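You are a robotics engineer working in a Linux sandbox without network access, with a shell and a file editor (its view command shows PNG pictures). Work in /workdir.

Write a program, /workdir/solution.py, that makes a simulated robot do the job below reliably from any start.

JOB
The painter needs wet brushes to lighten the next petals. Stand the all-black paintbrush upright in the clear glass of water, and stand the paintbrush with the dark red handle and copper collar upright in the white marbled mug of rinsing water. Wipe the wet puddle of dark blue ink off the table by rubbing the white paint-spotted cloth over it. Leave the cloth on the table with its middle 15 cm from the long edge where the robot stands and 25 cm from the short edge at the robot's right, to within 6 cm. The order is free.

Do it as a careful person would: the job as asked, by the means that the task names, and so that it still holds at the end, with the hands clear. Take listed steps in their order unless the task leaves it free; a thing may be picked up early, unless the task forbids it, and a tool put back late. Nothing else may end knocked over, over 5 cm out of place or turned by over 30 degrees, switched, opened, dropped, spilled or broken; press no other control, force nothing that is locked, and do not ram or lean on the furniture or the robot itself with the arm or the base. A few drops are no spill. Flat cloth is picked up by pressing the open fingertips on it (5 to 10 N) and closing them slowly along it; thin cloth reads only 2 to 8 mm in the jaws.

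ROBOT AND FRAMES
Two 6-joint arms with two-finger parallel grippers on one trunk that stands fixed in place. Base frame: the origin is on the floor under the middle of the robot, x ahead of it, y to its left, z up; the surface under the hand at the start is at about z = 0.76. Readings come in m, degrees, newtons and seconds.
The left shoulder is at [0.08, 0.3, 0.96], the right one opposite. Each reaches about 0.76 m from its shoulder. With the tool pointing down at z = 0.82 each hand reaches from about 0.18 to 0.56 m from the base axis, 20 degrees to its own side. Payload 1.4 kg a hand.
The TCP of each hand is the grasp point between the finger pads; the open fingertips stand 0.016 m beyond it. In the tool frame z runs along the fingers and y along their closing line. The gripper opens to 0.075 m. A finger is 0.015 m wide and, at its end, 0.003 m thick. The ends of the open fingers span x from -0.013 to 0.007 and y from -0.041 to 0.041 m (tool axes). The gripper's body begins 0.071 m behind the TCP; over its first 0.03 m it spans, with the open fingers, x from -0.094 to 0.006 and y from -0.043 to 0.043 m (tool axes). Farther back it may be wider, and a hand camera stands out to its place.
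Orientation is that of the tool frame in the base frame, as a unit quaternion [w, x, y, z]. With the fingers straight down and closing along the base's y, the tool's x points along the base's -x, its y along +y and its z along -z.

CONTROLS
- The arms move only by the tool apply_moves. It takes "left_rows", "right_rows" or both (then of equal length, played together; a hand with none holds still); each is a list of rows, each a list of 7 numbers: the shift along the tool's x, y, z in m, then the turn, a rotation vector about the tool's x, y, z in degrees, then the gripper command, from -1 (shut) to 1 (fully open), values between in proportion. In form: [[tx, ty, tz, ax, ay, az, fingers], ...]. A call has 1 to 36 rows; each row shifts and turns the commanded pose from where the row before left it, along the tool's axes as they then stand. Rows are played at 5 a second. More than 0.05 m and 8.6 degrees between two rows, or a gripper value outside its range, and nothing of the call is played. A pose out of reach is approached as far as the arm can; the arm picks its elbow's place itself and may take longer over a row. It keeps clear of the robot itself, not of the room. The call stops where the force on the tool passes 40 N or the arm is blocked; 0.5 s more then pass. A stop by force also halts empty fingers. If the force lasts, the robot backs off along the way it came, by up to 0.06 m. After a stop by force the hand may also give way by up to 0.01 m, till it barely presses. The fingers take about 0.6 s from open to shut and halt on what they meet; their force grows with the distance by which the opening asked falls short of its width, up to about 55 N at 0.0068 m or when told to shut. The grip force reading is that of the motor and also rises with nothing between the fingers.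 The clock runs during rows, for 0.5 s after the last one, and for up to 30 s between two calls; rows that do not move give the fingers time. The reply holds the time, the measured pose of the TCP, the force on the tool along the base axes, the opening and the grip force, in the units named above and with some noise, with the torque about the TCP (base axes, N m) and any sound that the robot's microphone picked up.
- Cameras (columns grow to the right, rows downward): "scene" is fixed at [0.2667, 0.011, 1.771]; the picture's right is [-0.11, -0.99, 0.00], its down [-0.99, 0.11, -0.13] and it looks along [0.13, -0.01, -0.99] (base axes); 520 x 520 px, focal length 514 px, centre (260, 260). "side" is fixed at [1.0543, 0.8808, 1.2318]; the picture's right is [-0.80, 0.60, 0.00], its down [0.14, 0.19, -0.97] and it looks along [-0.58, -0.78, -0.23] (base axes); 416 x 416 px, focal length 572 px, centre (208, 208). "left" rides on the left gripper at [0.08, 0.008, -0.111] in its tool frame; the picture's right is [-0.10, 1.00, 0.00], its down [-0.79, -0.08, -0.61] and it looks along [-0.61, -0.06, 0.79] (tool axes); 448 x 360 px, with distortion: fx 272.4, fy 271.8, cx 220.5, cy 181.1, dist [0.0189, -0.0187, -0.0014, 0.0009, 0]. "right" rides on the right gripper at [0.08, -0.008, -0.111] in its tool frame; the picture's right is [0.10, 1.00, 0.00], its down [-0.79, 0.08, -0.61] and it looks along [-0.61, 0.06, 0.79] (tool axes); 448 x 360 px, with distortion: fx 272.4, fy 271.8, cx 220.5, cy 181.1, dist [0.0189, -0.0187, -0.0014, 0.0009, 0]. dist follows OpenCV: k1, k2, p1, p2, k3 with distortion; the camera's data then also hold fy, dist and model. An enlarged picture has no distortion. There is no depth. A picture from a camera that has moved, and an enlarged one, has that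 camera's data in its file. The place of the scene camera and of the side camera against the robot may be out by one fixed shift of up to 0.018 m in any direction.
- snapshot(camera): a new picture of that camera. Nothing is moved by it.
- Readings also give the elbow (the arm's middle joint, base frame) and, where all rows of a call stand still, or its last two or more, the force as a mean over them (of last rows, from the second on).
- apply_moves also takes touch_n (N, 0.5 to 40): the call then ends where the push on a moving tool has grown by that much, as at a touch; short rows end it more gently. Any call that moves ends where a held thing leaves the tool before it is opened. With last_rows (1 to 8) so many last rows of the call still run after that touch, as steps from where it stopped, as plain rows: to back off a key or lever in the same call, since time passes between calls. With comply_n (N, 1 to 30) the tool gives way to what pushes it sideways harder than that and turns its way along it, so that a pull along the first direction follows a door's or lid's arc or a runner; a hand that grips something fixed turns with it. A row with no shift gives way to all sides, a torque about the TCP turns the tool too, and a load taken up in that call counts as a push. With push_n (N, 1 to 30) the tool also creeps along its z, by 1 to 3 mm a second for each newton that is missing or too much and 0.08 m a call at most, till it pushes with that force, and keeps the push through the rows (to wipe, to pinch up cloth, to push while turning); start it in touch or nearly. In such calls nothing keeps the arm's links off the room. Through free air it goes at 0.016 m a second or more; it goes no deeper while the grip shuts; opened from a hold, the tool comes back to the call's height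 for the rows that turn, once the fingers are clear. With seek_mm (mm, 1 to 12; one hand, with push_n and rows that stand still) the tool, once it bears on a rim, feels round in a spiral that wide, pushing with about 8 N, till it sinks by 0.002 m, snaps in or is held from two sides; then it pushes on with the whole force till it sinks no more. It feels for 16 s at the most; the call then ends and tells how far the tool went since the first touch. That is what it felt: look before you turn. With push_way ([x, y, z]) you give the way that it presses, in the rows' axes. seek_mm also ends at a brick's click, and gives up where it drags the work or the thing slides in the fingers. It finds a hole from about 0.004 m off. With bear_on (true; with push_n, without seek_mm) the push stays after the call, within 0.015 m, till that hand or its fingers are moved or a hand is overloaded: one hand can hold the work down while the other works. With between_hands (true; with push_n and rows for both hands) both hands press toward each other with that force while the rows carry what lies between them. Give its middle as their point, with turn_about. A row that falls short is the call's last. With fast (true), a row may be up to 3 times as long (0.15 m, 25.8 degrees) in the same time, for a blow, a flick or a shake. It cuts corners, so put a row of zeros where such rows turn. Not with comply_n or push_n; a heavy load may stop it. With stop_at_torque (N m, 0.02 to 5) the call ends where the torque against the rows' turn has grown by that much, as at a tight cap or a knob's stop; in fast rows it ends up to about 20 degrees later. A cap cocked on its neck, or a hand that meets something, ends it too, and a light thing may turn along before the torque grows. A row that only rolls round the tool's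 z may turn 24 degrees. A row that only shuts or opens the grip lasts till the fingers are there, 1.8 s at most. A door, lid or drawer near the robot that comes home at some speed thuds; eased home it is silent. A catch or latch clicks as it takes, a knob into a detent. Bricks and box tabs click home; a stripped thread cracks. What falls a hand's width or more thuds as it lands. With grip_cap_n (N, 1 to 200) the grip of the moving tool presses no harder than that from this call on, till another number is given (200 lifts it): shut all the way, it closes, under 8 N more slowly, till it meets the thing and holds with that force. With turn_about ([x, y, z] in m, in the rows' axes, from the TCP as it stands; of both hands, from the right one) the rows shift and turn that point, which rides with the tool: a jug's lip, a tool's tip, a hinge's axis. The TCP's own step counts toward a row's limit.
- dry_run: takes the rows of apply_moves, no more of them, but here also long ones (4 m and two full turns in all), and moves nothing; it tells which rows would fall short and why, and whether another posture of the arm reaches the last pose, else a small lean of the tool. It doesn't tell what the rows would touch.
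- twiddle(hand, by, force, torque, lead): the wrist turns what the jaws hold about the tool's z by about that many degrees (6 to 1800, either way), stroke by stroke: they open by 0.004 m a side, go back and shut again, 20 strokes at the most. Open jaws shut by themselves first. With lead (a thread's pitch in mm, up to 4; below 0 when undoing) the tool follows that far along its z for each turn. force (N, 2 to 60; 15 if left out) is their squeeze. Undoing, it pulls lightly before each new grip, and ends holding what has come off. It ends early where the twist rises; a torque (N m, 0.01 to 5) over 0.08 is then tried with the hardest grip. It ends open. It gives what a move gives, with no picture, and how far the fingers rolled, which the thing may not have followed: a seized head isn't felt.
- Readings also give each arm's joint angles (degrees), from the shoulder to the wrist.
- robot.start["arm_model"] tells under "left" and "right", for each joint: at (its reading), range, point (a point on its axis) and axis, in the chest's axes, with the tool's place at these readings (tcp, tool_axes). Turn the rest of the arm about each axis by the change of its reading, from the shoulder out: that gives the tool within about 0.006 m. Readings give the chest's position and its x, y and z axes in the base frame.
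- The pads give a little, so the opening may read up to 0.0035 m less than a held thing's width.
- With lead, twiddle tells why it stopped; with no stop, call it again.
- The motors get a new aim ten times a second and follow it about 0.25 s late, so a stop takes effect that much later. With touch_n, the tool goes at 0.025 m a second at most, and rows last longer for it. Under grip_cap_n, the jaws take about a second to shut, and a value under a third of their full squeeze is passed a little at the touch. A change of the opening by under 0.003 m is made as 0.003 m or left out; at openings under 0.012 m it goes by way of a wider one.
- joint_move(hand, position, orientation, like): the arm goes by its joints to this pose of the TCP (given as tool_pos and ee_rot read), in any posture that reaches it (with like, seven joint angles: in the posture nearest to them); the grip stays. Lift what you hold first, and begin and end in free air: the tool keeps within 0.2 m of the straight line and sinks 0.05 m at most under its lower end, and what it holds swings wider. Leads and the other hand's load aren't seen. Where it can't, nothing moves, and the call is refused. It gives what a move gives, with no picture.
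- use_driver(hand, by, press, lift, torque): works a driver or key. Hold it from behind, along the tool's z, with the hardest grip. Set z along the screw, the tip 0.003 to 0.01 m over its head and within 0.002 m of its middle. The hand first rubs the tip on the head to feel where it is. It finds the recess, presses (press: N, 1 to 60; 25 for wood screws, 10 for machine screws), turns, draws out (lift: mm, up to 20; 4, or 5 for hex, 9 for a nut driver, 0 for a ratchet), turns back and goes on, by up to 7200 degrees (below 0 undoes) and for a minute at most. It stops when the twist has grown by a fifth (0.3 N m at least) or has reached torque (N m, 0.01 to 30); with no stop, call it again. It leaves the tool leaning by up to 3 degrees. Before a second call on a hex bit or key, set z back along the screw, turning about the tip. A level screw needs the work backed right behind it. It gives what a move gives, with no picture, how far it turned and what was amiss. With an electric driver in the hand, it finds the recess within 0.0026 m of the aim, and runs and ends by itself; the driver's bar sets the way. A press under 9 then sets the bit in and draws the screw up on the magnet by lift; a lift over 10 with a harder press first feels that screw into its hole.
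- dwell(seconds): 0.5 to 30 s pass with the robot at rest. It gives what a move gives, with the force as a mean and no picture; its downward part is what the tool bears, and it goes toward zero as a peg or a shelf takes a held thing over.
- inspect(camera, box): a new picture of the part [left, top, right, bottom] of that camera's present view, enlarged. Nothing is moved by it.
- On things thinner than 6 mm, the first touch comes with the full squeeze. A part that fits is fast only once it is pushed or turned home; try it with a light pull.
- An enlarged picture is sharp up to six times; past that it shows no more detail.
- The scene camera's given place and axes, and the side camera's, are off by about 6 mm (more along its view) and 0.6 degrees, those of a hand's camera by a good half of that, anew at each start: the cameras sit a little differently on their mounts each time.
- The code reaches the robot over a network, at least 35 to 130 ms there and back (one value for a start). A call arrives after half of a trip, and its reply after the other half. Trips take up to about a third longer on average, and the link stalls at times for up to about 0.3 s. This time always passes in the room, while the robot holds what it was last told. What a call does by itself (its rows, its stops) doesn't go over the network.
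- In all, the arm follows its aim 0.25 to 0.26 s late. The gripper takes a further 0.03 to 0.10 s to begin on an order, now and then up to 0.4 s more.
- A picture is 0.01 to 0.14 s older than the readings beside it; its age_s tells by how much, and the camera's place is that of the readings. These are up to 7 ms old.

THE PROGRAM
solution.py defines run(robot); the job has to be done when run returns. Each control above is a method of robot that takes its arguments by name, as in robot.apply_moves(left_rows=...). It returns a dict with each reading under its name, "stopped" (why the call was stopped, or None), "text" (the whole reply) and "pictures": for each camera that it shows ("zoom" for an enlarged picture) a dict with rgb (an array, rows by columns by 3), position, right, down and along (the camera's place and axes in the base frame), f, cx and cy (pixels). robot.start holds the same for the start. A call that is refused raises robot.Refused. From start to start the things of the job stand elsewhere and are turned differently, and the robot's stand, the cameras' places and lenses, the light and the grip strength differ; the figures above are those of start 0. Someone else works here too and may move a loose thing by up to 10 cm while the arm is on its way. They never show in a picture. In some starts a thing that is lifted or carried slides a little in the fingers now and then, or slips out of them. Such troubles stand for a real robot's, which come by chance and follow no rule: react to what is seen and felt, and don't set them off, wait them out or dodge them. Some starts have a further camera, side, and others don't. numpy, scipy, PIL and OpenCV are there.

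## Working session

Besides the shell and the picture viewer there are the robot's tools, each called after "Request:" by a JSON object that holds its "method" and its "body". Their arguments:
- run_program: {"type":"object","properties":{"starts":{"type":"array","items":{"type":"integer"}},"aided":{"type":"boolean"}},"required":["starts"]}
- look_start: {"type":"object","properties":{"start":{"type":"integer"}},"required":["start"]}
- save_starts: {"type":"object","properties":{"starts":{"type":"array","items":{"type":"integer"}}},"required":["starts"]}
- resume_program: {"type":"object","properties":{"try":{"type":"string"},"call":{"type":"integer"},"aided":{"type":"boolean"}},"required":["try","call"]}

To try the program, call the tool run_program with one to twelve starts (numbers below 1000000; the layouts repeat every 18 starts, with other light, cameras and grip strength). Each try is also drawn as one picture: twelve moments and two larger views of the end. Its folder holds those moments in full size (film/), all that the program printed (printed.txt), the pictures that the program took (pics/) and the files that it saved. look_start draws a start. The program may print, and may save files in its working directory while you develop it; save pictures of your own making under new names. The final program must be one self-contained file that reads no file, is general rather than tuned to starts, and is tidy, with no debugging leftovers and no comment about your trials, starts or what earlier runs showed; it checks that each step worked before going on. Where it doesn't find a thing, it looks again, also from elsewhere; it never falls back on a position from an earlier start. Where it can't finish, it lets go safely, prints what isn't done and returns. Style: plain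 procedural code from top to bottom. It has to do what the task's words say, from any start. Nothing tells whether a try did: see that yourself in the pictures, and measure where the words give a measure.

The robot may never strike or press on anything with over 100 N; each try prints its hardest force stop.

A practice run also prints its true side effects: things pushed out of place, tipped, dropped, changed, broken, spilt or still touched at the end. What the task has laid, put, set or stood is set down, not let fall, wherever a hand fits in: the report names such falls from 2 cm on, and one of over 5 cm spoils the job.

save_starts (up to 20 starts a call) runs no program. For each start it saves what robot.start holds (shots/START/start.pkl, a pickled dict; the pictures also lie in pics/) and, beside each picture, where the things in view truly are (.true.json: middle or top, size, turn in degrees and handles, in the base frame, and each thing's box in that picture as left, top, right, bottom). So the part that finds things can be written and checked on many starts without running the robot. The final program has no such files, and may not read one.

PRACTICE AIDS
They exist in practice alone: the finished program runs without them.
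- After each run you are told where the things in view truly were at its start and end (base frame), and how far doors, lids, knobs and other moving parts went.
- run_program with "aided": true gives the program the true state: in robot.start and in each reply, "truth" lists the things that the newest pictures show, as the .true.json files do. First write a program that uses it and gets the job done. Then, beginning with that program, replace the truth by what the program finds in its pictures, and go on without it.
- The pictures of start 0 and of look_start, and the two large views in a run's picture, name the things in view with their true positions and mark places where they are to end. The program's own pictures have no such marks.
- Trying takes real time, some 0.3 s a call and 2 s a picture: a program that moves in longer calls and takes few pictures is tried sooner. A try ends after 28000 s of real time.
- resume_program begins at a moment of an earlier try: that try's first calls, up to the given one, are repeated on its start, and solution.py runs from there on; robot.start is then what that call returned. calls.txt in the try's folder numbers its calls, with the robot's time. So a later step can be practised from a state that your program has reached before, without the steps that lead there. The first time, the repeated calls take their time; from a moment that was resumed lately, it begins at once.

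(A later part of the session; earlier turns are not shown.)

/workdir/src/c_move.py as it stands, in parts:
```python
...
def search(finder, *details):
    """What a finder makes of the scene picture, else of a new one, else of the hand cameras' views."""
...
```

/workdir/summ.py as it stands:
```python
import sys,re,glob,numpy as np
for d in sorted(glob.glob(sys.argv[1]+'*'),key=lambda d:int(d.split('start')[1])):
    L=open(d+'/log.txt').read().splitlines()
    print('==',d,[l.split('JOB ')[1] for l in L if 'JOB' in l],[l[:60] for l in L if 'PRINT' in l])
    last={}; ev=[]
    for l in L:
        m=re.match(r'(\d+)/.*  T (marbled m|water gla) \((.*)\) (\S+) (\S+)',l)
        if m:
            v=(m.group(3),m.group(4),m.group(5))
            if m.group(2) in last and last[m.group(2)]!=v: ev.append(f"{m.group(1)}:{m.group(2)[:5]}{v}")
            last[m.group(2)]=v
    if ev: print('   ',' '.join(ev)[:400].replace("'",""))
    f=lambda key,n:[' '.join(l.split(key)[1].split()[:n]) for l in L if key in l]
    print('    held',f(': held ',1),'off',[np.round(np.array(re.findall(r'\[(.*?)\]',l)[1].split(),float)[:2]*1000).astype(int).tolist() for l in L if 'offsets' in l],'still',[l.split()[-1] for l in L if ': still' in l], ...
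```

View /workdir/tmp/m.png

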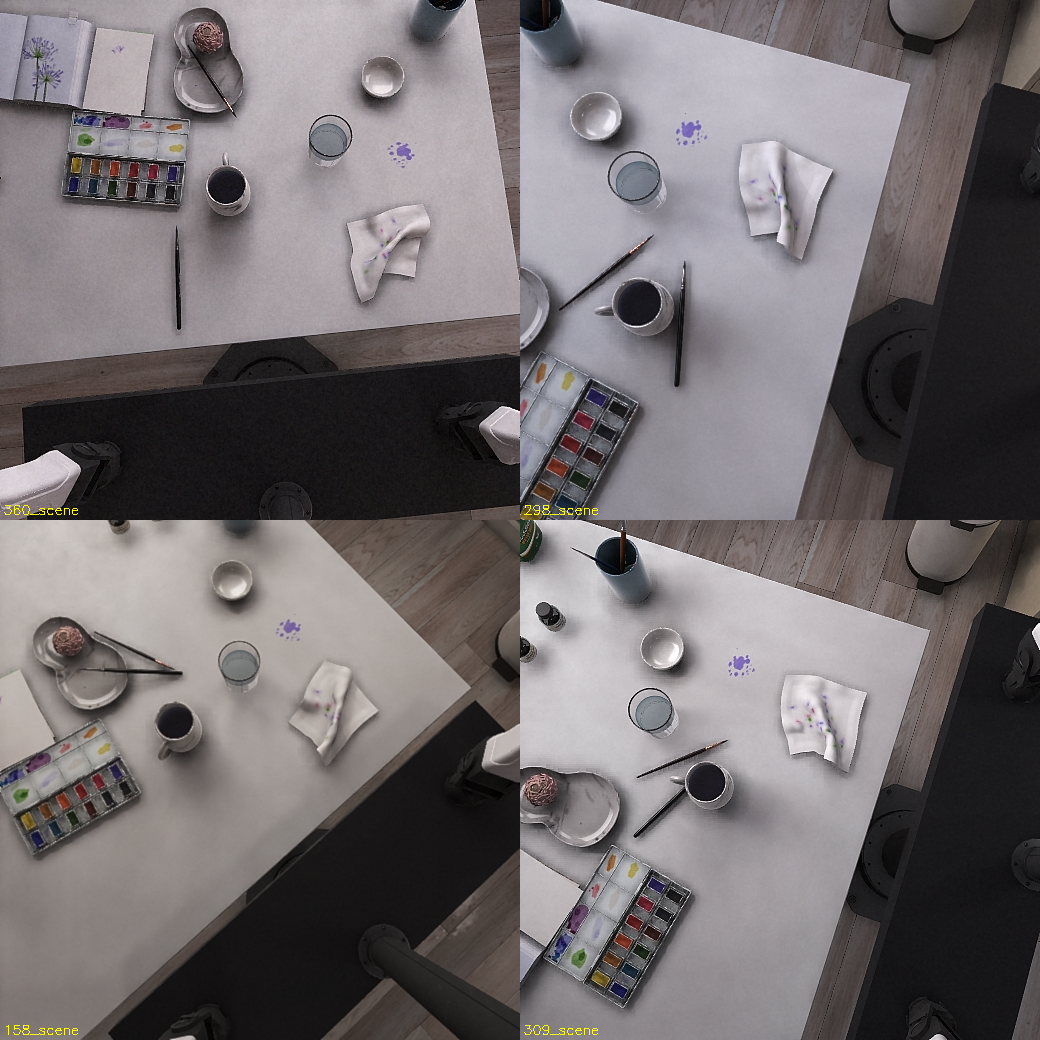

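Request:
{"method": "run_program", "body": {"starts": [1234,2345,13579,24680,31415,271828,161803,577215,999983,86420], "aided": true}}

```text
start 1234: the program ran to its end; ended at 254 s after 134 calls; force stops 0; side effects: none; picture: runs/018_start1234/film.png
truly, at the start (base frame, m): black round brush middle [0.376, 0.12, 0.764], turned -90.0 degrees; water glass middle [0.565, -0.204, 0.806], turned -152.0 degrees; dark red round brush middle [0.421, 0.05, 0.764], turned -90.0 degrees; marbled mug middle [0.73, -0.052, 0.807], turned -33.0 degrees; blotting cloth middle [0.413, -0.222, 0.763], its own corners [[0.321, -0.143, 0.763], [0.334, -0.31, 0.763], [0.5, -0.299, 0.766], [0.488, -0.133, 0.763]], 100% lying open; brush tuft middle [0.476, 0.12, 0.764], turned to -0.0 degrees (shut 0.0, open 75.0); blue grey paint pan middle [0.594, 0.25, 0.766], turned -101.0 degrees; burnt sienna paint pan middle [0.601, 0.288, 0.766], turned -101.0 degrees; lamp black paint pan middle [0.587, 0.212, 0.766], turned -101.0 degrees; sap green paint pan middle [0.608, 0.326, 0.766], turned -101.0 degrees; turquoise paint pan middle [0.616, 0.364, 0.766], turned -101.0 degrees; folding palette middle [0.624, 0.303, 0.766], turned -101.0 degrees; rose paint pan middle [0.632, 0.243, 0.766], turned -101.0 degrees; scarlet paint pan middle [0.64, 0.281, 0.766], turned -101.0 degrees; ultramarine paint pan middle [0.623, 0.401, 0.766], turned -101.0 degrees; violet paint pan middle [0.625, 0.205, 0.766], turned -101.0 degrees
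truly, at the end (base frame, m): black round brush middle [0.589, -0.231, 0.858], turned 118.0 degrees; water glass middle [0.565, -0.204, 0.806], turned -152.0 degrees; dark red round brush middle [0.734, -0.068, 0.854], turned 88.0 degrees; marbled mug middle [0.73, -0.052, 0.807], turned -33.0 degrees; blotting cloth middle [0.428, -0.208, 0.764], its own corners [[0.345, -0.125, 0.763], [0.351, -0.292, 0.763], [0.517, -0.283, 0.766], [0.484, -0.122, 0.763]], 94% lying open
truly, parts that move: brush tuft turns from 0 (shut) to 75 (open) degrees: -0 at the start, -0 to 0.6 on the way, -0 at the end; brush tuft turns from 0 (shut) to 75 (open) degrees: 0 at the start, 0 to 0 on the way, 0 at the end; brush tuft turns from 0 (shut) to 75 (open) degrees: -0 at the start, -0 to -0 on the way, -0 at the end; brush tuft turns from 0 (shut) to 75 (open) degrees: 0 at the start, 0 to 0 on the way, 0 at the end; brush tuft turns from 0 (shut) to 75 (open) degrees: 0 at the start, 0 to 0 on the way, 0 at the end; brush tuft turns from 0 (shut) to 75 (open) degrees: -0 at the start, -0 to -0 on the way, -0 at the end; brush tuft turns from 0 (shut) to 75 (open) degrees: -0.1 at the start, -0.1 to -0.1 on the way, -0.1 at the end; brush tuft turns from 0 (shut) to 75 (open) degrees: 0.6 at the start, 0.6 to 0.6 on the way, 0.6 at the end

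start 2345: the program ran to its end; ended at 232 s after 131 calls; force stops 0; side effects: none; picture: runs/018_start2345/film.png
truly, at the start (base frame, m): black round brush middle [0.276, 0.07, 0.764], turned -90.0 degrees; water glass middle [0.51, -0.159, 0.806], turned -172.0 degrees; dark red round brush middle [0.321, 0.0, 0.764], turned -90.0 degrees; marbled mug middle [0.493, 0.022, 0.807], turned 112.0 degrees; blotting cloth middle [0.313, -0.272, 0.763], its own corners [[0.221, -0.193, 0.763], [0.234, -0.36, 0.763], [0.4, -0.349, 0.766], [0.388, -0.183, 0.763]], 100% lying open; white table top [0.675, 0.25, 0.76], turned -90.0 degrees; sap green paint pan middle [0.508, 0.276, 0.766], turned -101.0 degrees; turquoise paint pan middle [0.516, 0.314, 0.766], turned -101.0 degrees; burnt sienna paint pan middle [0.501, 0.238, 0.766], turned -101.0 degrees; ultramarine paint pan middle [0.523, 0.351, 0.766], turned -101.0 degrees; blue grey paint pan middle [0.494, 0.2, 0.766], turned -101.0 degrees; folding palette middle [0.524, 0.253, 0.766], turned -101.0 degrees; orange paint pan middle [0.547, 0.269, 0.766], turned -101.0 degrees; yellow ochre paint pan middle [0.554, 0.306, 0.766], turned -101.0 degrees; scarlet paint pan middle [0.54, 0.231, 0.766], turned -101.0 degrees; lamp black paint pan middle [0.487, 0.162, 0.766], turned -101.0 degrees
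truly, at the end (base frame, m): black round brush middle [0.542, -0.144, 0.859], turned -52.0 degrees; water glass middle [0.51, -0.159, 0.806], turned -171.0 degrees; dark red round brush middle [0.507, 0.034, 0.853], turned 144.0 degrees; marbled mug middle [0.493, 0.022, 0.807], turned 112.0 degrees; blotting cloth middle [0.332, -0.247, 0.77], its own corners [[0.26, -0.157, 0.765], [0.274, -0.32, 0.763], [0.415, -0.321, 0.766], [0.381, -0.177, 0.763]], 70% lying open; white table top [0.675, 0.25, 0.76], turned -90.0 degrees; eraser middle [0.53, 0.52, 0.766], turned -20.0 degrees; ultramarine paint pan middle [0.523, 0.351, 0.766], turned -101.0 degrees
truly, parts that move: brush tuft turns from 0 (shut) to 75 (open) degrees: 0 at the start, 0 to 0 on the way, 0 at the end; brush tuft turns from 0 (shut) to 75 (open) degrees: -0 at the start, -0 to -0 on the way, -0 at the end; brush tuft turns from 0 (shut) to 75 (open) degrees: -0 at the start, -0 to -0 on the way, -0 at the end; brush tuft turns from 0 (shut) to 75 (open) degrees: 0 at the start, 0 to 0 on the way, 0 at the end; brush tuft turns from 0 (shut) to 75 (open) degrees: 0 at the start, 0 to 0 on the way, 0 at the end; brush tuft turns from 0 (shut) to 75 (open) degrees: 0.1 at the start, 0.1 to 0.1 on the way, 0.1 at the end; brush tuft turns from 0 (shut) to 75 (open) degrees: 0.1 at the start, 0.1 to 0.1 on the way, 0.1 at the end; brush tuft turns from 0 (shut) to 75 (open) degrees: -0 at the start, -2.7 to 35.9 on the way, -2.4 at the end

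start 13579: the program ran to its end; ended at 239 s after 135 calls; force stops 0; side effects: none; picture: runs/018_start13579/film.png
truly, at the start (base frame, m): black round brush middle [0.326, 0.17, 0.764], turned -90.0 degrees; water glass middle [0.681, -0.044, 0.806], turned 174.0 degrees; dark red round brush middle [0.371, 0.1, 0.764], turned -90.0 degrees; marbled mug middle [0.554, 0.052, 0.807], turned 10.0 degrees; blotting cloth middle [0.363, -0.172, 0.763], its own corners [[0.271, -0.093, 0.763], [0.284, -0.26, 0.763], [0.45, -0.249, 0.766], [0.438, -0.083, 0.763]], 100% lying open; brush tuft middle [0.426, 0.17, 0.764], turned to -0.0 degrees (shut 0.0, open 75.0); lamp black paint pan middle [0.537, 0.262, 0.766], turned -101.0 degrees; blue grey paint pan middle [0.544, 0.3, 0.766], turned -101.0 degrees; burnt sienna paint pan middle [0.551, 0.338, 0.766], turned -101.0 degrees; sap green paint pan middle [0.558, 0.376, 0.766], turned -101.0 degrees; violet paint pan middle [0.575, 0.255, 0.766], turned -101.0 degrees; rose paint pan middle [0.582, 0.293, 0.766], turned -101.0 degrees; folding palette middle [0.574, 0.353, 0.766], turned -101.0 degrees; scarlet paint pan middle [0.59, 0.331, 0.766], turned -101.0 degrees; brush tuft middle [0.466, 0.1, 0.765], turned to 0.0 degrees (shut 0.0, open 75.0); orange paint pan middle [0.597, 0.369, 0.766], turned -101.0 degrees
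truly, at the end (base frame, m): black round brush middle [0.718, -0.048, 0.859], turned 90.0 degrees; water glass middle [0.681, -0.044, 0.806], turned 174.0 degrees; dark red round brush middle [0.554, 0.072, 0.853], turned 158.0 degrees; marbled mug middle [0.554, 0.052, 0.807], turned 10.0 degrees; blotting cloth middle [0.385, -0.14, 0.768], its own corners [[0.301, -0.058, 0.775], [0.319, -0.219, 0.763], [0.482, -0.202, 0.765], [0.426, -0.064, 0.763]], 80% lying open; ultramarine paint pan middle [0.573, 0.451, 0.766], turned -101.0 degrees; turquoise paint pan middle [0.566, 0.414, 0.766], turned -101.0 degrees
truly, parts that move: brush tuft turns from 0 (shut) to 75 (open) degrees: -0 at the start, -0 to -0 on the way, -0 at the end; brush tuft turns from 0 (shut) to 75 (open) degrees: 0 at the start, 0 to 0 on the way, 0 at the end; brush tuft turns from 0 (shut) to 75 (open) degrees: -0 at the start, -0 to -0 on the way, -0 at the end; brush tuft turns from 0 (shut) to 75 (open) degrees: -0 at the start, -0 to -0 on the way, -0 at the end; brush tuft turns from 0 (shut) to 75 (open) degrees: -0 at the start, -0 to -0 on the way, -0 at the end; brush tuft turns from 0 (shut) to 75 (open) degrees: 0 at the start, 0 to 0 on the way, 0 at the end; brush tuft turns from 0 (shut) to 75 (open) degrees: 0 at the start, 0 to 0 on the way, 0 at the end; brush tuft turns from 0 (shut) to 75 (open) degrees: 0 at the start, 0 to 0 on the way, 0 at the end

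start 24680: the program ran to its end; ended at 237 s after 130 calls; force stops 0; side effects: none; picture: runs/018_start24680/film.png
truly, at the start (base frame, m): black round brush middle [0.376, 0.12, 0.764], turned -90.0 degrees; water glass middle [0.66, -0.13, 0.806], turned 169.0 degrees; dark red round brush middle [0.421, 0.05, 0.764], turned -90.0 degrees; marbled mug middle [0.604, 0.06, 0.807], turned 23.0 degrees; blotting cloth middle [0.413, -0.222, 0.763], its own corners [[0.321, -0.143, 0.763], [0.334, -0.31, 0.763], [0.5, -0.299, 0.766], [0.488, -0.133, 0.763]], 100% lying open; brush tuft middle [0.476, 0.12, 0.764], turned to -0.0 degrees (shut 0.0, open 75.0); blue grey paint pan middle [0.594, 0.25, 0.766], turned -101.0 degrees; burnt sienna paint pan middle [0.601, 0.288, 0.766], turned -101.0 degrees; lamp black paint pan middle [0.587, 0.212, 0.766], turned -101.0 degrees; sap green paint pan middle [0.608, 0.326, 0.766], turned -101.0 degrees; turquoise paint pan middle [0.616, 0.364, 0.766], turned -101.0 degrees; folding palette middle [0.624, 0.303, 0.766], turned -101.0 degrees; rose paint pan middle [0.632, 0.243, 0.766], turned -101.0 degrees; scarlet paint pan middle [0.64, 0.281, 0.766], turned -101.0 degrees; violet paint pan middle [0.625, 0.205, 0.766], turned -101.0 degrees; orange paint pan middle [0.647, 0.319, 0.766], turned -101.0 degrees
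truly, at the end (base frame, m): black round brush middle [0.645, -0.164, 0.859], turned 75.0 degrees; water glass middle [0.66, -0.13, 0.806], turned 169.0 degrees; dark red round brush middle [0.588, 0.082, 0.853], turned 166.0 degrees; marbled mug middle [0.604, 0.06, 0.807], turned 23.0 degrees; blotting cloth middle [0.439, -0.19, 0.766], its own corners [[0.379, -0.094, 0.764], [0.359, -0.26, 0.763], [0.524, -0.267, 0.767], [0.481, -0.11, 0.763]], 84% lying open
truly, parts that move: brush tuft turns from 0 (shut) to 75 (open) degrees: -0 at the start, -0 to 0.9 on the way, 0.9 at the end; brush tuft turns from 0 (shut) to 75 (open) degrees: 0 at the start, 0 to 0 on the way, 0 at the end; brush tuft turns from 0 (shut) to 75 (open) degrees: -0 at the start, -0 to -0 on the way, -0 at the end; brush tuft turns from 0 (shut) to 75 (open) degrees: 0 at the start, 0 to 0 on the way, 0 at the end; brush tuft turns from 0 (shut) to 75 (open) degrees: -0 at the start, -0 to -0 on the way, -0 at the end; brush tuft turns from 0 (shut) to 75 (open) degrees: 0.1 at the start, 0.1 to 0.1 on the way, 0.1 at the end; brush tuft turns from 0 (shut) to 75 (open) degrees: 0.1 at the start, 0.1 to 0.1 on the way, 0.1 at the end; brush tuft turns from 0 (shut) to 75 (open) degrees: 0.1 at the start, 0.1 to 0.1 on the way, 0.1 at the end

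start 31415: the program ran to its end; ended at 221 s after 133 calls; force stops 0; side effects: none; picture: runs/018_start31415/film.png
truly, at the start (base frame, m): black round brush middle [0.276, 0.07, 0.764], turned -90.0 degrees; water glass middle [0.51, -0.159, 0.806], turned -172.0 degrees; dark red round brush middle [0.321, 0.0, 0.764], turned -90.0 degrees; marbled mug middle [0.493, 0.022, 0.807], turned 112.0 degrees; blotting cloth middle [0.313, -0.272, 0.763], its own corners [[0.221, -0.193, 0.763], [0.234, -0.36, 0.763], [0.4, -0.349, 0.766], [0.388, -0.183, 0.763]], 100% lying open; white table top [0.675, 0.25, 0.76], turned -90.0 degrees; sap green paint pan middle [0.508, 0.276, 0.766], turned -101.0 degrees; turquoise paint pan middle [0.516, 0.314, 0.766], turned -101.0 degrees; burnt sienna paint pan middle [0.501, 0.238, 0.766], turned -101.0 degrees; ultramarine paint pan middle [0.523, 0.351, 0.766], turned -101.0 degrees; blue grey paint pan middle [0.494, 0.2, 0.766], turned -101.0 degrees; folding palette middle [0.524, 0.253, 0.766], turned -101.0 degrees; orange paint pan middle [0.547, 0.269, 0.766], turned -101.0 degrees; yellow ochre paint pan middle [0.554, 0.306, 0.766], turned -101.0 degrees; scarlet paint pan middle [0.54, 0.231, 0.766], turned -101.0 degrees; lamp black paint pan middle [0.487, 0.162, 0.766], turned -101.0 degrees
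truly, at the end (base frame, m): black round brush middle [0.515, -0.123, 0.859], turned 157.0 degrees; water glass middle [0.51, -0.159, 0.806], turned -172.0 degrees; dark red round brush middle [0.522, 0.022, 0.852], turned 121.0 degrees; marbled mug middle [0.493, 0.022, 0.807], turned 112.0 degrees; blotting cloth middle [0.328, -0.257, 0.765], its own corners [[0.23, -0.186, 0.763], [0.271, -0.347, 0.763], [0.424, -0.32, 0.766], [0.386, -0.175, 0.763]], 90% lying open; white table top [0.675, 0.25, 0.76], turned -90.0 degrees; eraser middle [0.53, 0.52, 0.766], turned -20.0 degrees; graphite pencil middle [0.54, 0.595, 0.764], turned 4.0 degrees; ultramarine paint pan middle [0.523, 0.351, 0.766], turned -101.0 degrees
truly, parts that move: brush tuft turns from 0 (shut) to 75 (open) degrees: 0 at the start, 0 to 0.1 on the way, 0 at the end; brush tuft turns from 0 (shut) to 75 (open) degrees: 0 at the start, 0 to 0 on the way, 0 at the end; brush tuft turns from 0 (shut) to 75 (open) degrees: -0 at the start, -0 to -0 on the way, -0 at the end; brush tuft turns from 0 (shut) to 75 (open) degrees: -0 at the start, -0 to -0 on the way, -0 at the end; brush tuft turns from 0 (shut) to 75 (open) degrees: -0 at the start, -0 to -0 on the way, -0 at the end; brush tuft turns from 0 (shut) to 75 (open) degrees: 0 at the start, 0 to 0 on the way, 0 at the end; brush tuft turns from 0 (shut) to 75 (open) degrees: 0 at the start, 0 to 0 on the way, 0 at the end; brush tuft turns from 0 (shut) to 75 (open) degrees: 0.1 at the start, 0.1 to 0.1 on the way, 0.1 at the end

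start 271828: the program ran to its end; ended at 244 s after 136 calls; force stops 0; side effects: none; picture: runs/018_start271828/film.png
truly, at the start (base frame, m): black round brush middle [0.376, 0.12, 0.764], turned -90.0 degrees; water glass middle [0.565, -0.204, 0.806], turned -152.0 degrees; dark red round brush middle [0.421, 0.05, 0.764], turned -90.0 degrees; marbled mug middle [0.73, -0.052, 0.807], turned -33.0 degrees; blotting cloth middle [0.413, -0.222, 0.763], its own corners [[0.321, -0.143, 0.763], [0.334, -0.31, 0.763], [0.5, -0.299, 0.766], [0.488, -0.133, 0.763]], 100% lying open; white table top [0.775, 0.3, 0.76], turned -90.0 degrees; brush tuft middle [0.476, 0.12, 0.764], turned to -0.0 degrees (shut 0.0, open 75.0); blue grey paint pan middle [0.594, 0.25, 0.766], turned -101.0 degrees; burnt sienna paint pan middle [0.601, 0.288, 0.766], turned -101.0 degrees; lamp black paint pan middle [0.587, 0.212, 0.766], turned -101.0 degrees; sap green paint pan middle [0.608, 0.326, 0.766], turned -101.0 degrees; turquoise paint pan middle [0.616, 0.364, 0.766], turned -101.0 degrees; folding palette middle [0.624, 0.303, 0.766], turned -101.0 degrees; rose paint pan middle [0.632, 0.243, 0.766], turned -101.0 degrees; scarlet paint pan middle [0.64, 0.281, 0.766], turned -101.0 degrees; violet paint pan middle [0.625, 0.205, 0.766], turned -101.0 degrees
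truly, at the end (base frame, m): black round brush middle [0.596, -0.222, 0.859], turned 133.0 degrees; water glass middle [0.565, -0.204, 0.806], turned -152.0 degrees; dark red round brush middle [0.742, -0.059, 0.853], turned 63.0 degrees; marbled mug middle [0.73, -0.053, 0.807], turned -32.0 degrees; blotting cloth middle [0.429, -0.204, 0.765], its own corners [[0.379, -0.106, 0.763], [0.337, -0.268, 0.763], [0.502, -0.289, 0.766], [0.494, -0.124, 0.763]], 90% lying open; white table top [0.775, 0.3, 0.76], turned -90.0 degrees
truly, parts that move: brush tuft turns from 0 (shut) to 75 (open) degrees: -0 at the start, -0 to 51.7 on the way, -0 at the end; brush tuft turns from 0 (shut) to 75 (open) degrees: 0 at the start, 0 to 0 on the way, 0 at the end; brush tuft turns from 0 (shut) to 75 (open) degrees: -0 at the start, -0 to -0 on the way, -0 at the end; brush tuft turns from 0 (shut) to 75 (open) degrees: 0 at the start, 0 to 0 on the way, 0 at the end; brush tuft turns from 0 (shut) to 75 (open) degrees: -0 at the start, -0 to -0 on the way, -0 at the end; brush tuft turns from 0 (shut) to 75 (open) degrees: -0.1 at the start, -0.1 to -0.1 on the way, -0.1 at the end; brush tuft turns from 0 (shut) to 75 (open) degrees: 0 at the start, 0 to 0 on the way, 0 at the end; brush tuft turns from 0 (shut) to 75 (open) degrees: -0.1 at the start, -0.1 to -0.1 on the way, -0.1 at the end

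start 161803: the program ran to its end; ended at 227 s after 133 calls; force stops 0; side effects: none; picture: runs/018_start161803/film.png
truly, at the start (base frame, m): black round brush middle [0.326, 0.07, 0.764], turned -90.0 degrees; water glass middle [0.552, -0.212, 0.806], turned -65.0 degrees; dark red round brush middle [0.371, 0.0, 0.764], turned -90.0 degrees; marbled mug middle [0.604, 0.023, 0.807], turned -80.0 degrees; blotting cloth middle [0.363, -0.272, 0.763], its own corners [[0.271, -0.193, 0.763], [0.284, -0.36, 0.763], [0.45, -0.349, 0.766], [0.438, -0.183, 0.763]], 100% lying open; white table top [0.725, 0.25, 0.76], turned -90.0 degrees; sap green paint pan middle [0.558, 0.276, 0.766], turned -101.0 degrees; burnt sienna paint pan middle [0.551, 0.238, 0.766], turned -101.0 degrees; turquoise paint pan middle [0.566, 0.314, 0.766], turned -101.0 degrees; blue grey paint pan middle [0.544, 0.2, 0.766], turned -101.0 degrees; ultramarine paint pan middle [0.573, 0.351, 0.766], turned -101.0 degrees; folding palette middle [0.574, 0.253, 0.766], turned -101.0 degrees; lamp black paint pan middle [0.537, 0.162, 0.766], turned -101.0 degrees; orange paint pan middle [0.597, 0.269, 0.766], turned -101.0 degrees; scarlet paint pan middle [0.59, 0.231, 0.766], turned -101.0 degrees; yellow ochre paint pan middle [0.604, 0.306, 0.766], turned -101.0 degrees
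truly, at the end (base frame, m): black round brush middle [0.587, -0.223, 0.858], turned 131.0 degrees; water glass middle [0.552, -0.212, 0.806], turned -65.0 degrees; dark red round brush middle [0.628, 0.033, 0.852], turned 115.0 degrees; marbled mug middle [0.604, 0.023, 0.807], turned -80.0 degrees; blotting cloth middle [0.378, -0.266, 0.765], its own corners [[0.293, -0.187, 0.763], [0.307, -0.353, 0.763], [0.468, -0.329, 0.765], [0.435, -0.178, 0.763]], 91% lying open; white table top [0.725, 0.25, 0.76], turned -90.0 degrees; eraser middle [0.58, 0.52, 0.766], turned -20.0 degrees; graphite pencil middle [0.59, 0.595, 0.764], turned 4.0 degrees
truly, parts that move: brush tuft turns from 0 (shut) to 75 (open) degrees: 0 at the start, -0.1 to 0 on the way, -0.1 at the end; brush tuft turns from 0 (shut) to 75 (open) degrees: 0 at the start, 0 to 0 on the way, 0 at the end; brush tuft turns from 0 (shut) to 75 (open) degrees: -0 at the start, -0 to -0 on the way, -0 at the end; brush tuft turns from 0 (shut) to 75 (open) degrees: 0 at the start, 0 to 0 on the way, 0 at the end; brush tuft turns from 0 (shut) to 75 (open) degrees: 0 at the start, 0 to 0 on the way, 0 at the end; brush tuft turns from 0 (shut) to 75 (open) degrees: 0 at the start, 0 to 0 on the way, 0 at the end; brush tuft turns from 0 (shut) to 75 (open) degrees: -0.1 at the start, -0.1 to -0.1 on the way, -0.1 at the end; brush tuft turns from 0 (shut) to 75 (open) degrees: -0.1 at the start, -0.1 to -0.1 on the way, -0.1 at the end

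start 577215: the program ran to its end; ended at 231 s after 130 calls; force stops 0; side effects: none; picture: runs/018_start577215/film.png
truly, at the start (base frame, m): black round brush middle [0.326, 0.12, 0.764], turned -90.0 degrees; water glass middle [0.51, -0.13, 0.806], turned -175.0 degrees; dark red round brush middle [0.371, 0.05, 0.764], turned -90.0 degrees; marbled mug middle [0.597, 0.097, 0.807], turned 88.0 degrees; blotting cloth middle [0.363, -0.222, 0.763], its own corners [[0.271, -0.143, 0.763], [0.284, -0.31, 0.763], [0.45, -0.299, 0.766], [0.438, -0.133, 0.763]], 100% lying open; white table top [0.725, 0.3, 0.76], turned -90.0 degrees; burnt sienna paint pan middle [0.551, 0.288, 0.766], turned -101.0 degrees; blue grey paint pan middle [0.544, 0.25, 0.766], turned -101.0 degrees; sap green paint pan middle [0.558, 0.326, 0.766], turned -101.0 degrees; lamp black paint pan middle [0.537, 0.212, 0.766], turned -101.0 degrees; turquoise paint pan middle [0.566, 0.364, 0.766], turned -101.0 degrees; folding palette middle [0.574, 0.303, 0.766], turned -101.0 degrees; brush tuft middle [0.426, 0.12, 0.764], turned to -0.0 degrees (shut 0.0, open 75.0); scarlet paint pan middle [0.59, 0.281, 0.766], turned -101.0 degrees; rose paint pan middle [0.582, 0.243, 0.766], turned -101.0 degrees; orange paint pan middle [0.597, 0.319, 0.766], turned -101.0 degrees
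truly, at the end (base frame, m): black round brush middle [0.544, -0.142, 0.858], turned 87.0 degrees; water glass middle [0.51, -0.13, 0.806], turned -175.0 degrees; dark red round brush middle [0.624, 0.08, 0.853], turned 98.0 degrees; marbled mug middle [0.596, 0.096, 0.807], turned 89.0 degrees; blotting cloth middle [0.377, -0.21, 0.765], its own corners [[0.288, -0.128, 0.763], [0.301, -0.293, 0.763], [0.466, -0.28, 0.765], [0.442, -0.128, 0.763]], 94% lying open; white table top [0.725, 0.3, 0.76], turned -90.0 degrees; eraser middle [0.58, 0.57, 0.766], turned -20.0 degrees
truly, parts that move: brush tuft turns from 0 (shut) to 75 (open) degrees: -0 at the start, -0.1 to 55.9 on the way, 4.9 at the end; brush tuft turns from 0 (shut) to 75 (open) degrees: 0 at the start, 0 to 0 on the way, 0 at the end; brush tuft turns from 0 (shut) to 75 (open) degrees: -0 at the start, -0 to -0 on the way, -0 at the end; brush tuft turns from 0 (shut) to 75 (open) degrees: -0 at the start, -0 to -0 on the way, -0 at the end; brush tuft turns from 0 (shut) to 75 (open) degrees: -0 at the start, -0 to -0 on the way, -0 at the end; brush tuft turns from 0 (shut) to 75 (open) degrees: -0.1 at the start, -0.1 to -0.1 on the way, -0.1 at the end; palette lid turns from 0 (shut) to 180 (open) degrees: 180 at the start, 180 to 180 on the way, 180 at the end; brush tuft turns from 0 (shut) to 75 (open) degrees: -0.1 at the start, -0.1 to -0.1 on the way, -0.1 at the end

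start 999983: the program ran to its end; ended at 233 s after 129 calls; force stops 0; side effects: none; picture: runs/018_start999983/film.png
truly, at the start (base frame, m): black round brush middle [0.376, 0.12, 0.764], turned -90.0 degrees; water glass middle [0.681, -0.07, 0.806], turned -84.0 degrees; dark red round brush middle [0.421, 0.05, 0.764], turned -90.0 degrees; marbled mug middle [0.653, 0.066, 0.807], turned -79.0 degrees; blotting cloth middle [0.413, -0.222, 0.763], its own corners [[0.321, -0.143, 0.763], [0.334, -0.31, 0.763], [0.5, -0.299, 0.766], [0.488, -0.133, 0.763]], 100% lying open; white table top [0.775, 0.3, 0.76], turned -90.0 degrees; brush tuft middle [0.476, 0.12, 0.764], turned to -0.0 degrees (shut 0.0, open 75.0); blue grey paint pan middle [0.594, 0.25, 0.766], turned -101.0 degrees; burnt sienna paint pan middle [0.601, 0.288, 0.766], turned -101.0 degrees; lamp black paint pan middle [0.587, 0.212, 0.766], turned -101.0 degrees; sap green paint pan middle [0.608, 0.326, 0.766], turned -101.0 degrees; turquoise paint pan middle [0.616, 0.364, 0.766], turned -101.0 degrees; folding palette middle [0.624, 0.303, 0.766], turned -101.0 degrees; rose paint pan middle [0.632, 0.243, 0.766], turned -101.0 degrees; scarlet paint pan middle [0.64, 0.281, 0.766], turned -101.0 degrees; violet paint pan middle [0.625, 0.205, 0.766], turned -101.0 degrees
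truly, at the end (base frame, m): black round brush middle [0.708, -0.093, 0.859], turned 100.0 degrees; water glass middle [0.681, -0.07, 0.806], turned -84.0 degrees; dark red round brush middle [0.674, 0.067, 0.853], turned 111.0 degrees; marbled mug middle [0.653, 0.065, 0.807], turned -79.0 degrees; blotting cloth middle [0.42, -0.202, 0.768], its own corners [[0.328, -0.153, 0.763], [0.349, -0.277, 0.763], [0.514, -0.26, 0.766], [0.449, -0.116, 0.763]], 76% lying open; white table top [0.775, 0.3, 0.76], turned -90.0 degrees
truly, parts that move: brush tuft turns from 0 (shut) to 75 (open) degrees: -0 at the start, -0 to -0 on the way, -0 at the end; brush tuft turns from 0 (shut) to 75 (open) degrees: 0 at the start, 0 to 0 on the way, 0 at the end; brush tuft turns from 0 (shut) to 75 (open) degrees: -0 at the start, -0 to -0 on the way, -0 at the end; brush tuft turns from 0 (shut) to 75 (open) degrees: 0 at the start, 0 to 0 on the way, 0 at the end; brush tuft turns from 0 (shut) to 75 (open) degrees: -0 at the start, -0 to -0 on the way, -0 at the end; brush tuft turns from 0 (shut) to 75 (open) degrees: -0.1 at the start, -0.1 to -0.1 on the way, -0.1 at the end; brush tuft turns from 0 (shut) to 75 (open) degrees: -0.1 at the start, -0.1 to -0.1 on the way, -0.1 at the end; brush tuft turns from 0 (shut) to 75 (open) degrees: -0.1 at the start, -0.1 to -0.1 on the way, -0.1 at the end

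start 86420: the program ran to its end; ended at 260 s after 142 calls; force stops 0; side effects: none; picture: runs/018_start86420/film.png
truly, at the start (base frame, m): black round brush middle [0.376, 0.12, 0.764], turned -90.0 degrees; water glass middle [0.66, -0.13, 0.806], turned 169.0 degrees; dark red round brush middle [0.421, 0.05, 0.764], turned -90.0 degrees; marbled mug middle [0.604, 0.06, 0.807], turned 23.0 degrees; blotting cloth middle [0.413, -0.222, 0.763], its own corners [[0.321, -0.143, 0.763], [0.334, -0.31, 0.763], [0.5, -0.299, 0.766], [0.488, -0.133, 0.763]], 100% lying open; white table top [0.775, 0.3, 0.76], turned -90.0 degrees; brush tuft middle [0.476, 0.12, 0.764], turned to -0.0 degrees (shut 0.0, open 75.0); blue grey paint pan middle [0.594, 0.25, 0.766], turned -101.0 degrees; burnt sienna paint pan middle [0.601, 0.288, 0.766], turned -101.0 degrees; lamp black paint pan middle [0.587, 0.212, 0.766], turned -101.0 degrees; sap green paint pan middle [0.608, 0.326, 0.766], turned -101.0 degrees; folding palette middle [0.624, 0.303, 0.766], turned -101.0 degrees; turquoise paint pan middle [0.616, 0.364, 0.766], turned -101.0 degrees; rose paint pan middle [0.632, 0.243, 0.766], turned -101.0 degrees; scarlet paint pan middle [0.64, 0.281, 0.766], turned -101.0 degrees; violet paint pan middle [0.625, 0.205, 0.766], turned -101.0 degrees
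truly, at the end (base frame, m): black round brush middle [0.669, -0.165, 0.86], turned 148.0 degrees; water glass middle [0.66, -0.13, 0.806], turned 169.0 degrees; dark red round brush middle [0.616, 0.065, 0.853], turned 136.0 degrees; marbled mug middle [0.605, 0.06, 0.807], turned 24.0 degrees; blotting cloth middle [0.436, -0.195, 0.77], its own corners [[0.375, -0.099, 0.767], [0.371, -0.262, 0.763], [0.517, -0.274, 0.766], [0.482, -0.125, 0.763]], 71% lying open; white table top [0.775, 0.3, 0.76], turned -90.0 degrees
truly, parts that move: brush tuft turns from 0 (shut) to 75 (open) degrees: -0 at the start, -0 to 4.8 on the way, 4.8 at the end; brush tuft turns from 0 (shut) to 75 (open) degrees: 0 at the start, 0 to 0 on the way, 0 at the end; brush tuft turns from 0 (shut) to 75 (open) degrees: -0 at the start, -0 to -0 on the way, -0 at the end; brush tuft turns from 0 (shut) to 75 (open) degrees: 0 at the start, 0 to 0 on the way, 0 at the end; brush tuft turns from 0 (shut) to 75 (open) degrees: -0 at the start, -0 to -0 on the way, -0 at the end; brush tuft turns from 0 (shut) to 75 (open) degrees: -0 at the start, -0 to -0 on the way, -0 at the end; brush tuft turns from 0 (shut) to 75 (open) degrees: -0.1 at the start, -0.1 to -0.1 on the way, -0.1 at the end; brush tuft turns from 0 (shut) to 75 (open) degrees: -0.1 at the start, -0.1 to -0.1 on the way, -0.1 at the end
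```

```bash
cd /workdir && python3 summ.py runs/018 | cut -c1-260 && cat > slide.py <<'E'
# distance from the read TCP to the true brush middle while carrying: a jump would show a slide
import sys,re,glob,numpy as np
for pat in sys.argv[1:]:
  for d in sorted(glob.glob(pat+'*')):
    L=open(d+'/log.txt').read().splitlines(); cur=None; W={}
    for l in L:
        if ': hold {' in l: cur=l.split('name:')[1].split()[0]; W[cur]=[]
        if 'push_way' in l: cur=None
        if cur and '  . ' in l: W[cur].append(float(re.search(r'\) (\S+) \[',l.split(']',1)[1]).group(1)))
    print(d[5:],{k:(min(v),max(v)) for k,v in W.items() if v},end='; ')
E
python3 slide.py runs/018 | cut -c1-900
```

```text
== runs/018_start1234 ['puddle', 'cloth_place', 'red', 'ink', 'black'] []
    37:marbl(0.73 -0.052 0.807, -32, 0) 40:marbl(0.73 -0.052 0.807, -33, 0)
    held ['0.906', '0.879'] off [[-5, -6], [-8, -2]] still ['0.958', '0.949', '0.926', '0.963', '0.95'] pinch ['0.0045'] st ['1', '1', '1'] plan ['19.5', '3.8']
== runs/018_start2345 ['puddle', 'cloth_place', 'red', 'ink', 'black'] []
    106:water(0.51 -0.159 0.806, -171, 0)
    held ['0.93', '0.882'] off [[2, -1], [12, -4]] still ['1.01', '1.04', '0.833', '1.08', '1.15'] pinch ['0.0044'] st ['0.998', '1', '0.999'] plan ['30', '41.2']
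== runs/018_start13579 ['puddle', 'cloth_place', 'red', 'ink', 'black'] []
    held ['0.904', '0.857'] off [[1, 9], [-14, 12]] still ['0.977', '0.864', '0.833', '1.02', '1.03'] pinch ['0.006'] st ['0.998', '1', '0.999'] plan ['12.5', '11.4']
== runs/018_start24680 ['puddle', 'cloth_place', 'red', 'ink', 'black'] []
    held ['0.931', '0.911'] off [[-2, -3], [1, 5]] still ['0.987', '1.01', '0.845', '0.96', '1.01'] pinch ['0.0061'] st ['0.752', '0.989', '0.763'] plan ['22', '3.54']
== runs/018_start31415 ['puddle', 'cloth_place', 'red', 'ink', 'black'] []
    106:water(0.51 -0.159 0.806, -171, 0) 112:water(0.51 -0.159 0.806, -172, 0)
    held ['0.911', '0.91'] off [[-5, 0], [9, -1]] still ['0.947', '1.01', '0.704', '1.06', '1.12'] pinch ['0.0093'] st ['0.997', '1', '0.998'] plan ['32', '41.3']
== runs/018_start86420 ['puddle', 'cloth_place', 'red', 'ink', 'black'] []
    47:marbl(0.605 0.061 0.808, 23, 1) 48:marbl(0.605 0.06 0.808, 24, 0) 49:marbl(0.605 0.06 0.807, 24, 0)
    held ['0.92', '0.91'] off [[-2, -2], [2, -4]] still ['0.914', '0.595', '0.729', '1.08', '1.02'] pinch ['0.0044'] st ['0.997', '0.98', '0.998'] plan ['17.6', '3.57']
== runs/018_start161803 ['puddle', 'cloth_place', 'red', 'ink', 'black'] []
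    held ['0.905', '0.891'] off [[-6, -2], [-3, -7]] still ['0.917', '0.766', '0.795', '0.968', '1.04'] pinch ['0.0073'] st ['0.996', '0.982', '0.995'] plan ['16', '11.1']
== runs/018_start271828 ['puddle', 'cloth_place', 'red', 'ink', 'black'] []
    39:marbl(0.73 -0.052 0.807, -32, 0) 41:marbl(0.732 -0.052 0.808, -32, 2) 42:marbl(0.732 -0.053 0.808, -32, 2) 44:marbl(0.731 -0.053 0.808, -32, 0) 45:marbl(0.73 -0.053 0.807, -32, 0)
    held ['0.876', '0.908'] off [[-5, -4], [-2, -2]] still ['0.869', '0.835', '0.701', '1.06', '1.03'] pinch ['0.007'] st ['0.998', '1', '0.998'] plan ['24.7', '4.03']
== runs/018_start577215 ['puddle', 'cloth_place', 'red', 'ink', 'black'] []
    37:marbl(0.599 0.097 0.808, 88, 1) 39:marbl(0.602 0.097 0.809, 89, 5) 41:marbl(0.596 0.096 0.807, 89, 0)
    held ['0.87', '0.87'] off [[-14, 4], [-11, 12]] still ['0.989', '0.562', '0.77', '0.996', '1.12'] pinch ['0.0076'] st ['0.99', '1', '0.99'] plan ['11.9', '9.38']
== runs/018_start999983 ['puddle', 'cloth_place', 'red', 'ink', 'black'] []
    42:marbl(0.653 0.065 0.808, -79, 0) 43:marbl(0.653 0.065 0.807, -79, 0)
    held ['0.874', '0.863'] off [[-15, 4], [-17, 7]] still ['0.931', '0.788', '0.776', '0.979', '0.952'] pinch ['0.0089'] st ['0.999', '0.999', '1'] plan ['21.3', '2.97']
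018_start1234 {'red': (0.0048, 0.0048), 'black': (0.0076, 0.0076)}; 018_start13579 {'red': (0.005, 0.005), 'black': (0.0083, 0.0083)}; 018_start161803 {'red': (0.0048, 0.0048), 'black': (0.0083, 0.0083)}; 018_start2345 {'red': (0.0049, 0.0049), 'black': (0.0078, 0.0078)}; 018_start24680 {'red': (0.0048, 0.0048), 'black': (0.008, 0.008)}; 018_start271828 {'red': (0.005, 0.005), 'black': (0.0077, 0.008)}; 018_start31415 {'red': (0.0048, 0.0048), 'black': (0.0079, 0.0079)}; 018_start577215 {'red': (0.0048, 0.0048), 'black': (0.008, 0.008)}; 018_start86420 {'red': (0.005, 0.005), 'black': (0.008, 0.008)}; 018_start999983 {'red': (0.0049, 0.0049), 'black': (0.0078, 0.0078)}; 
```

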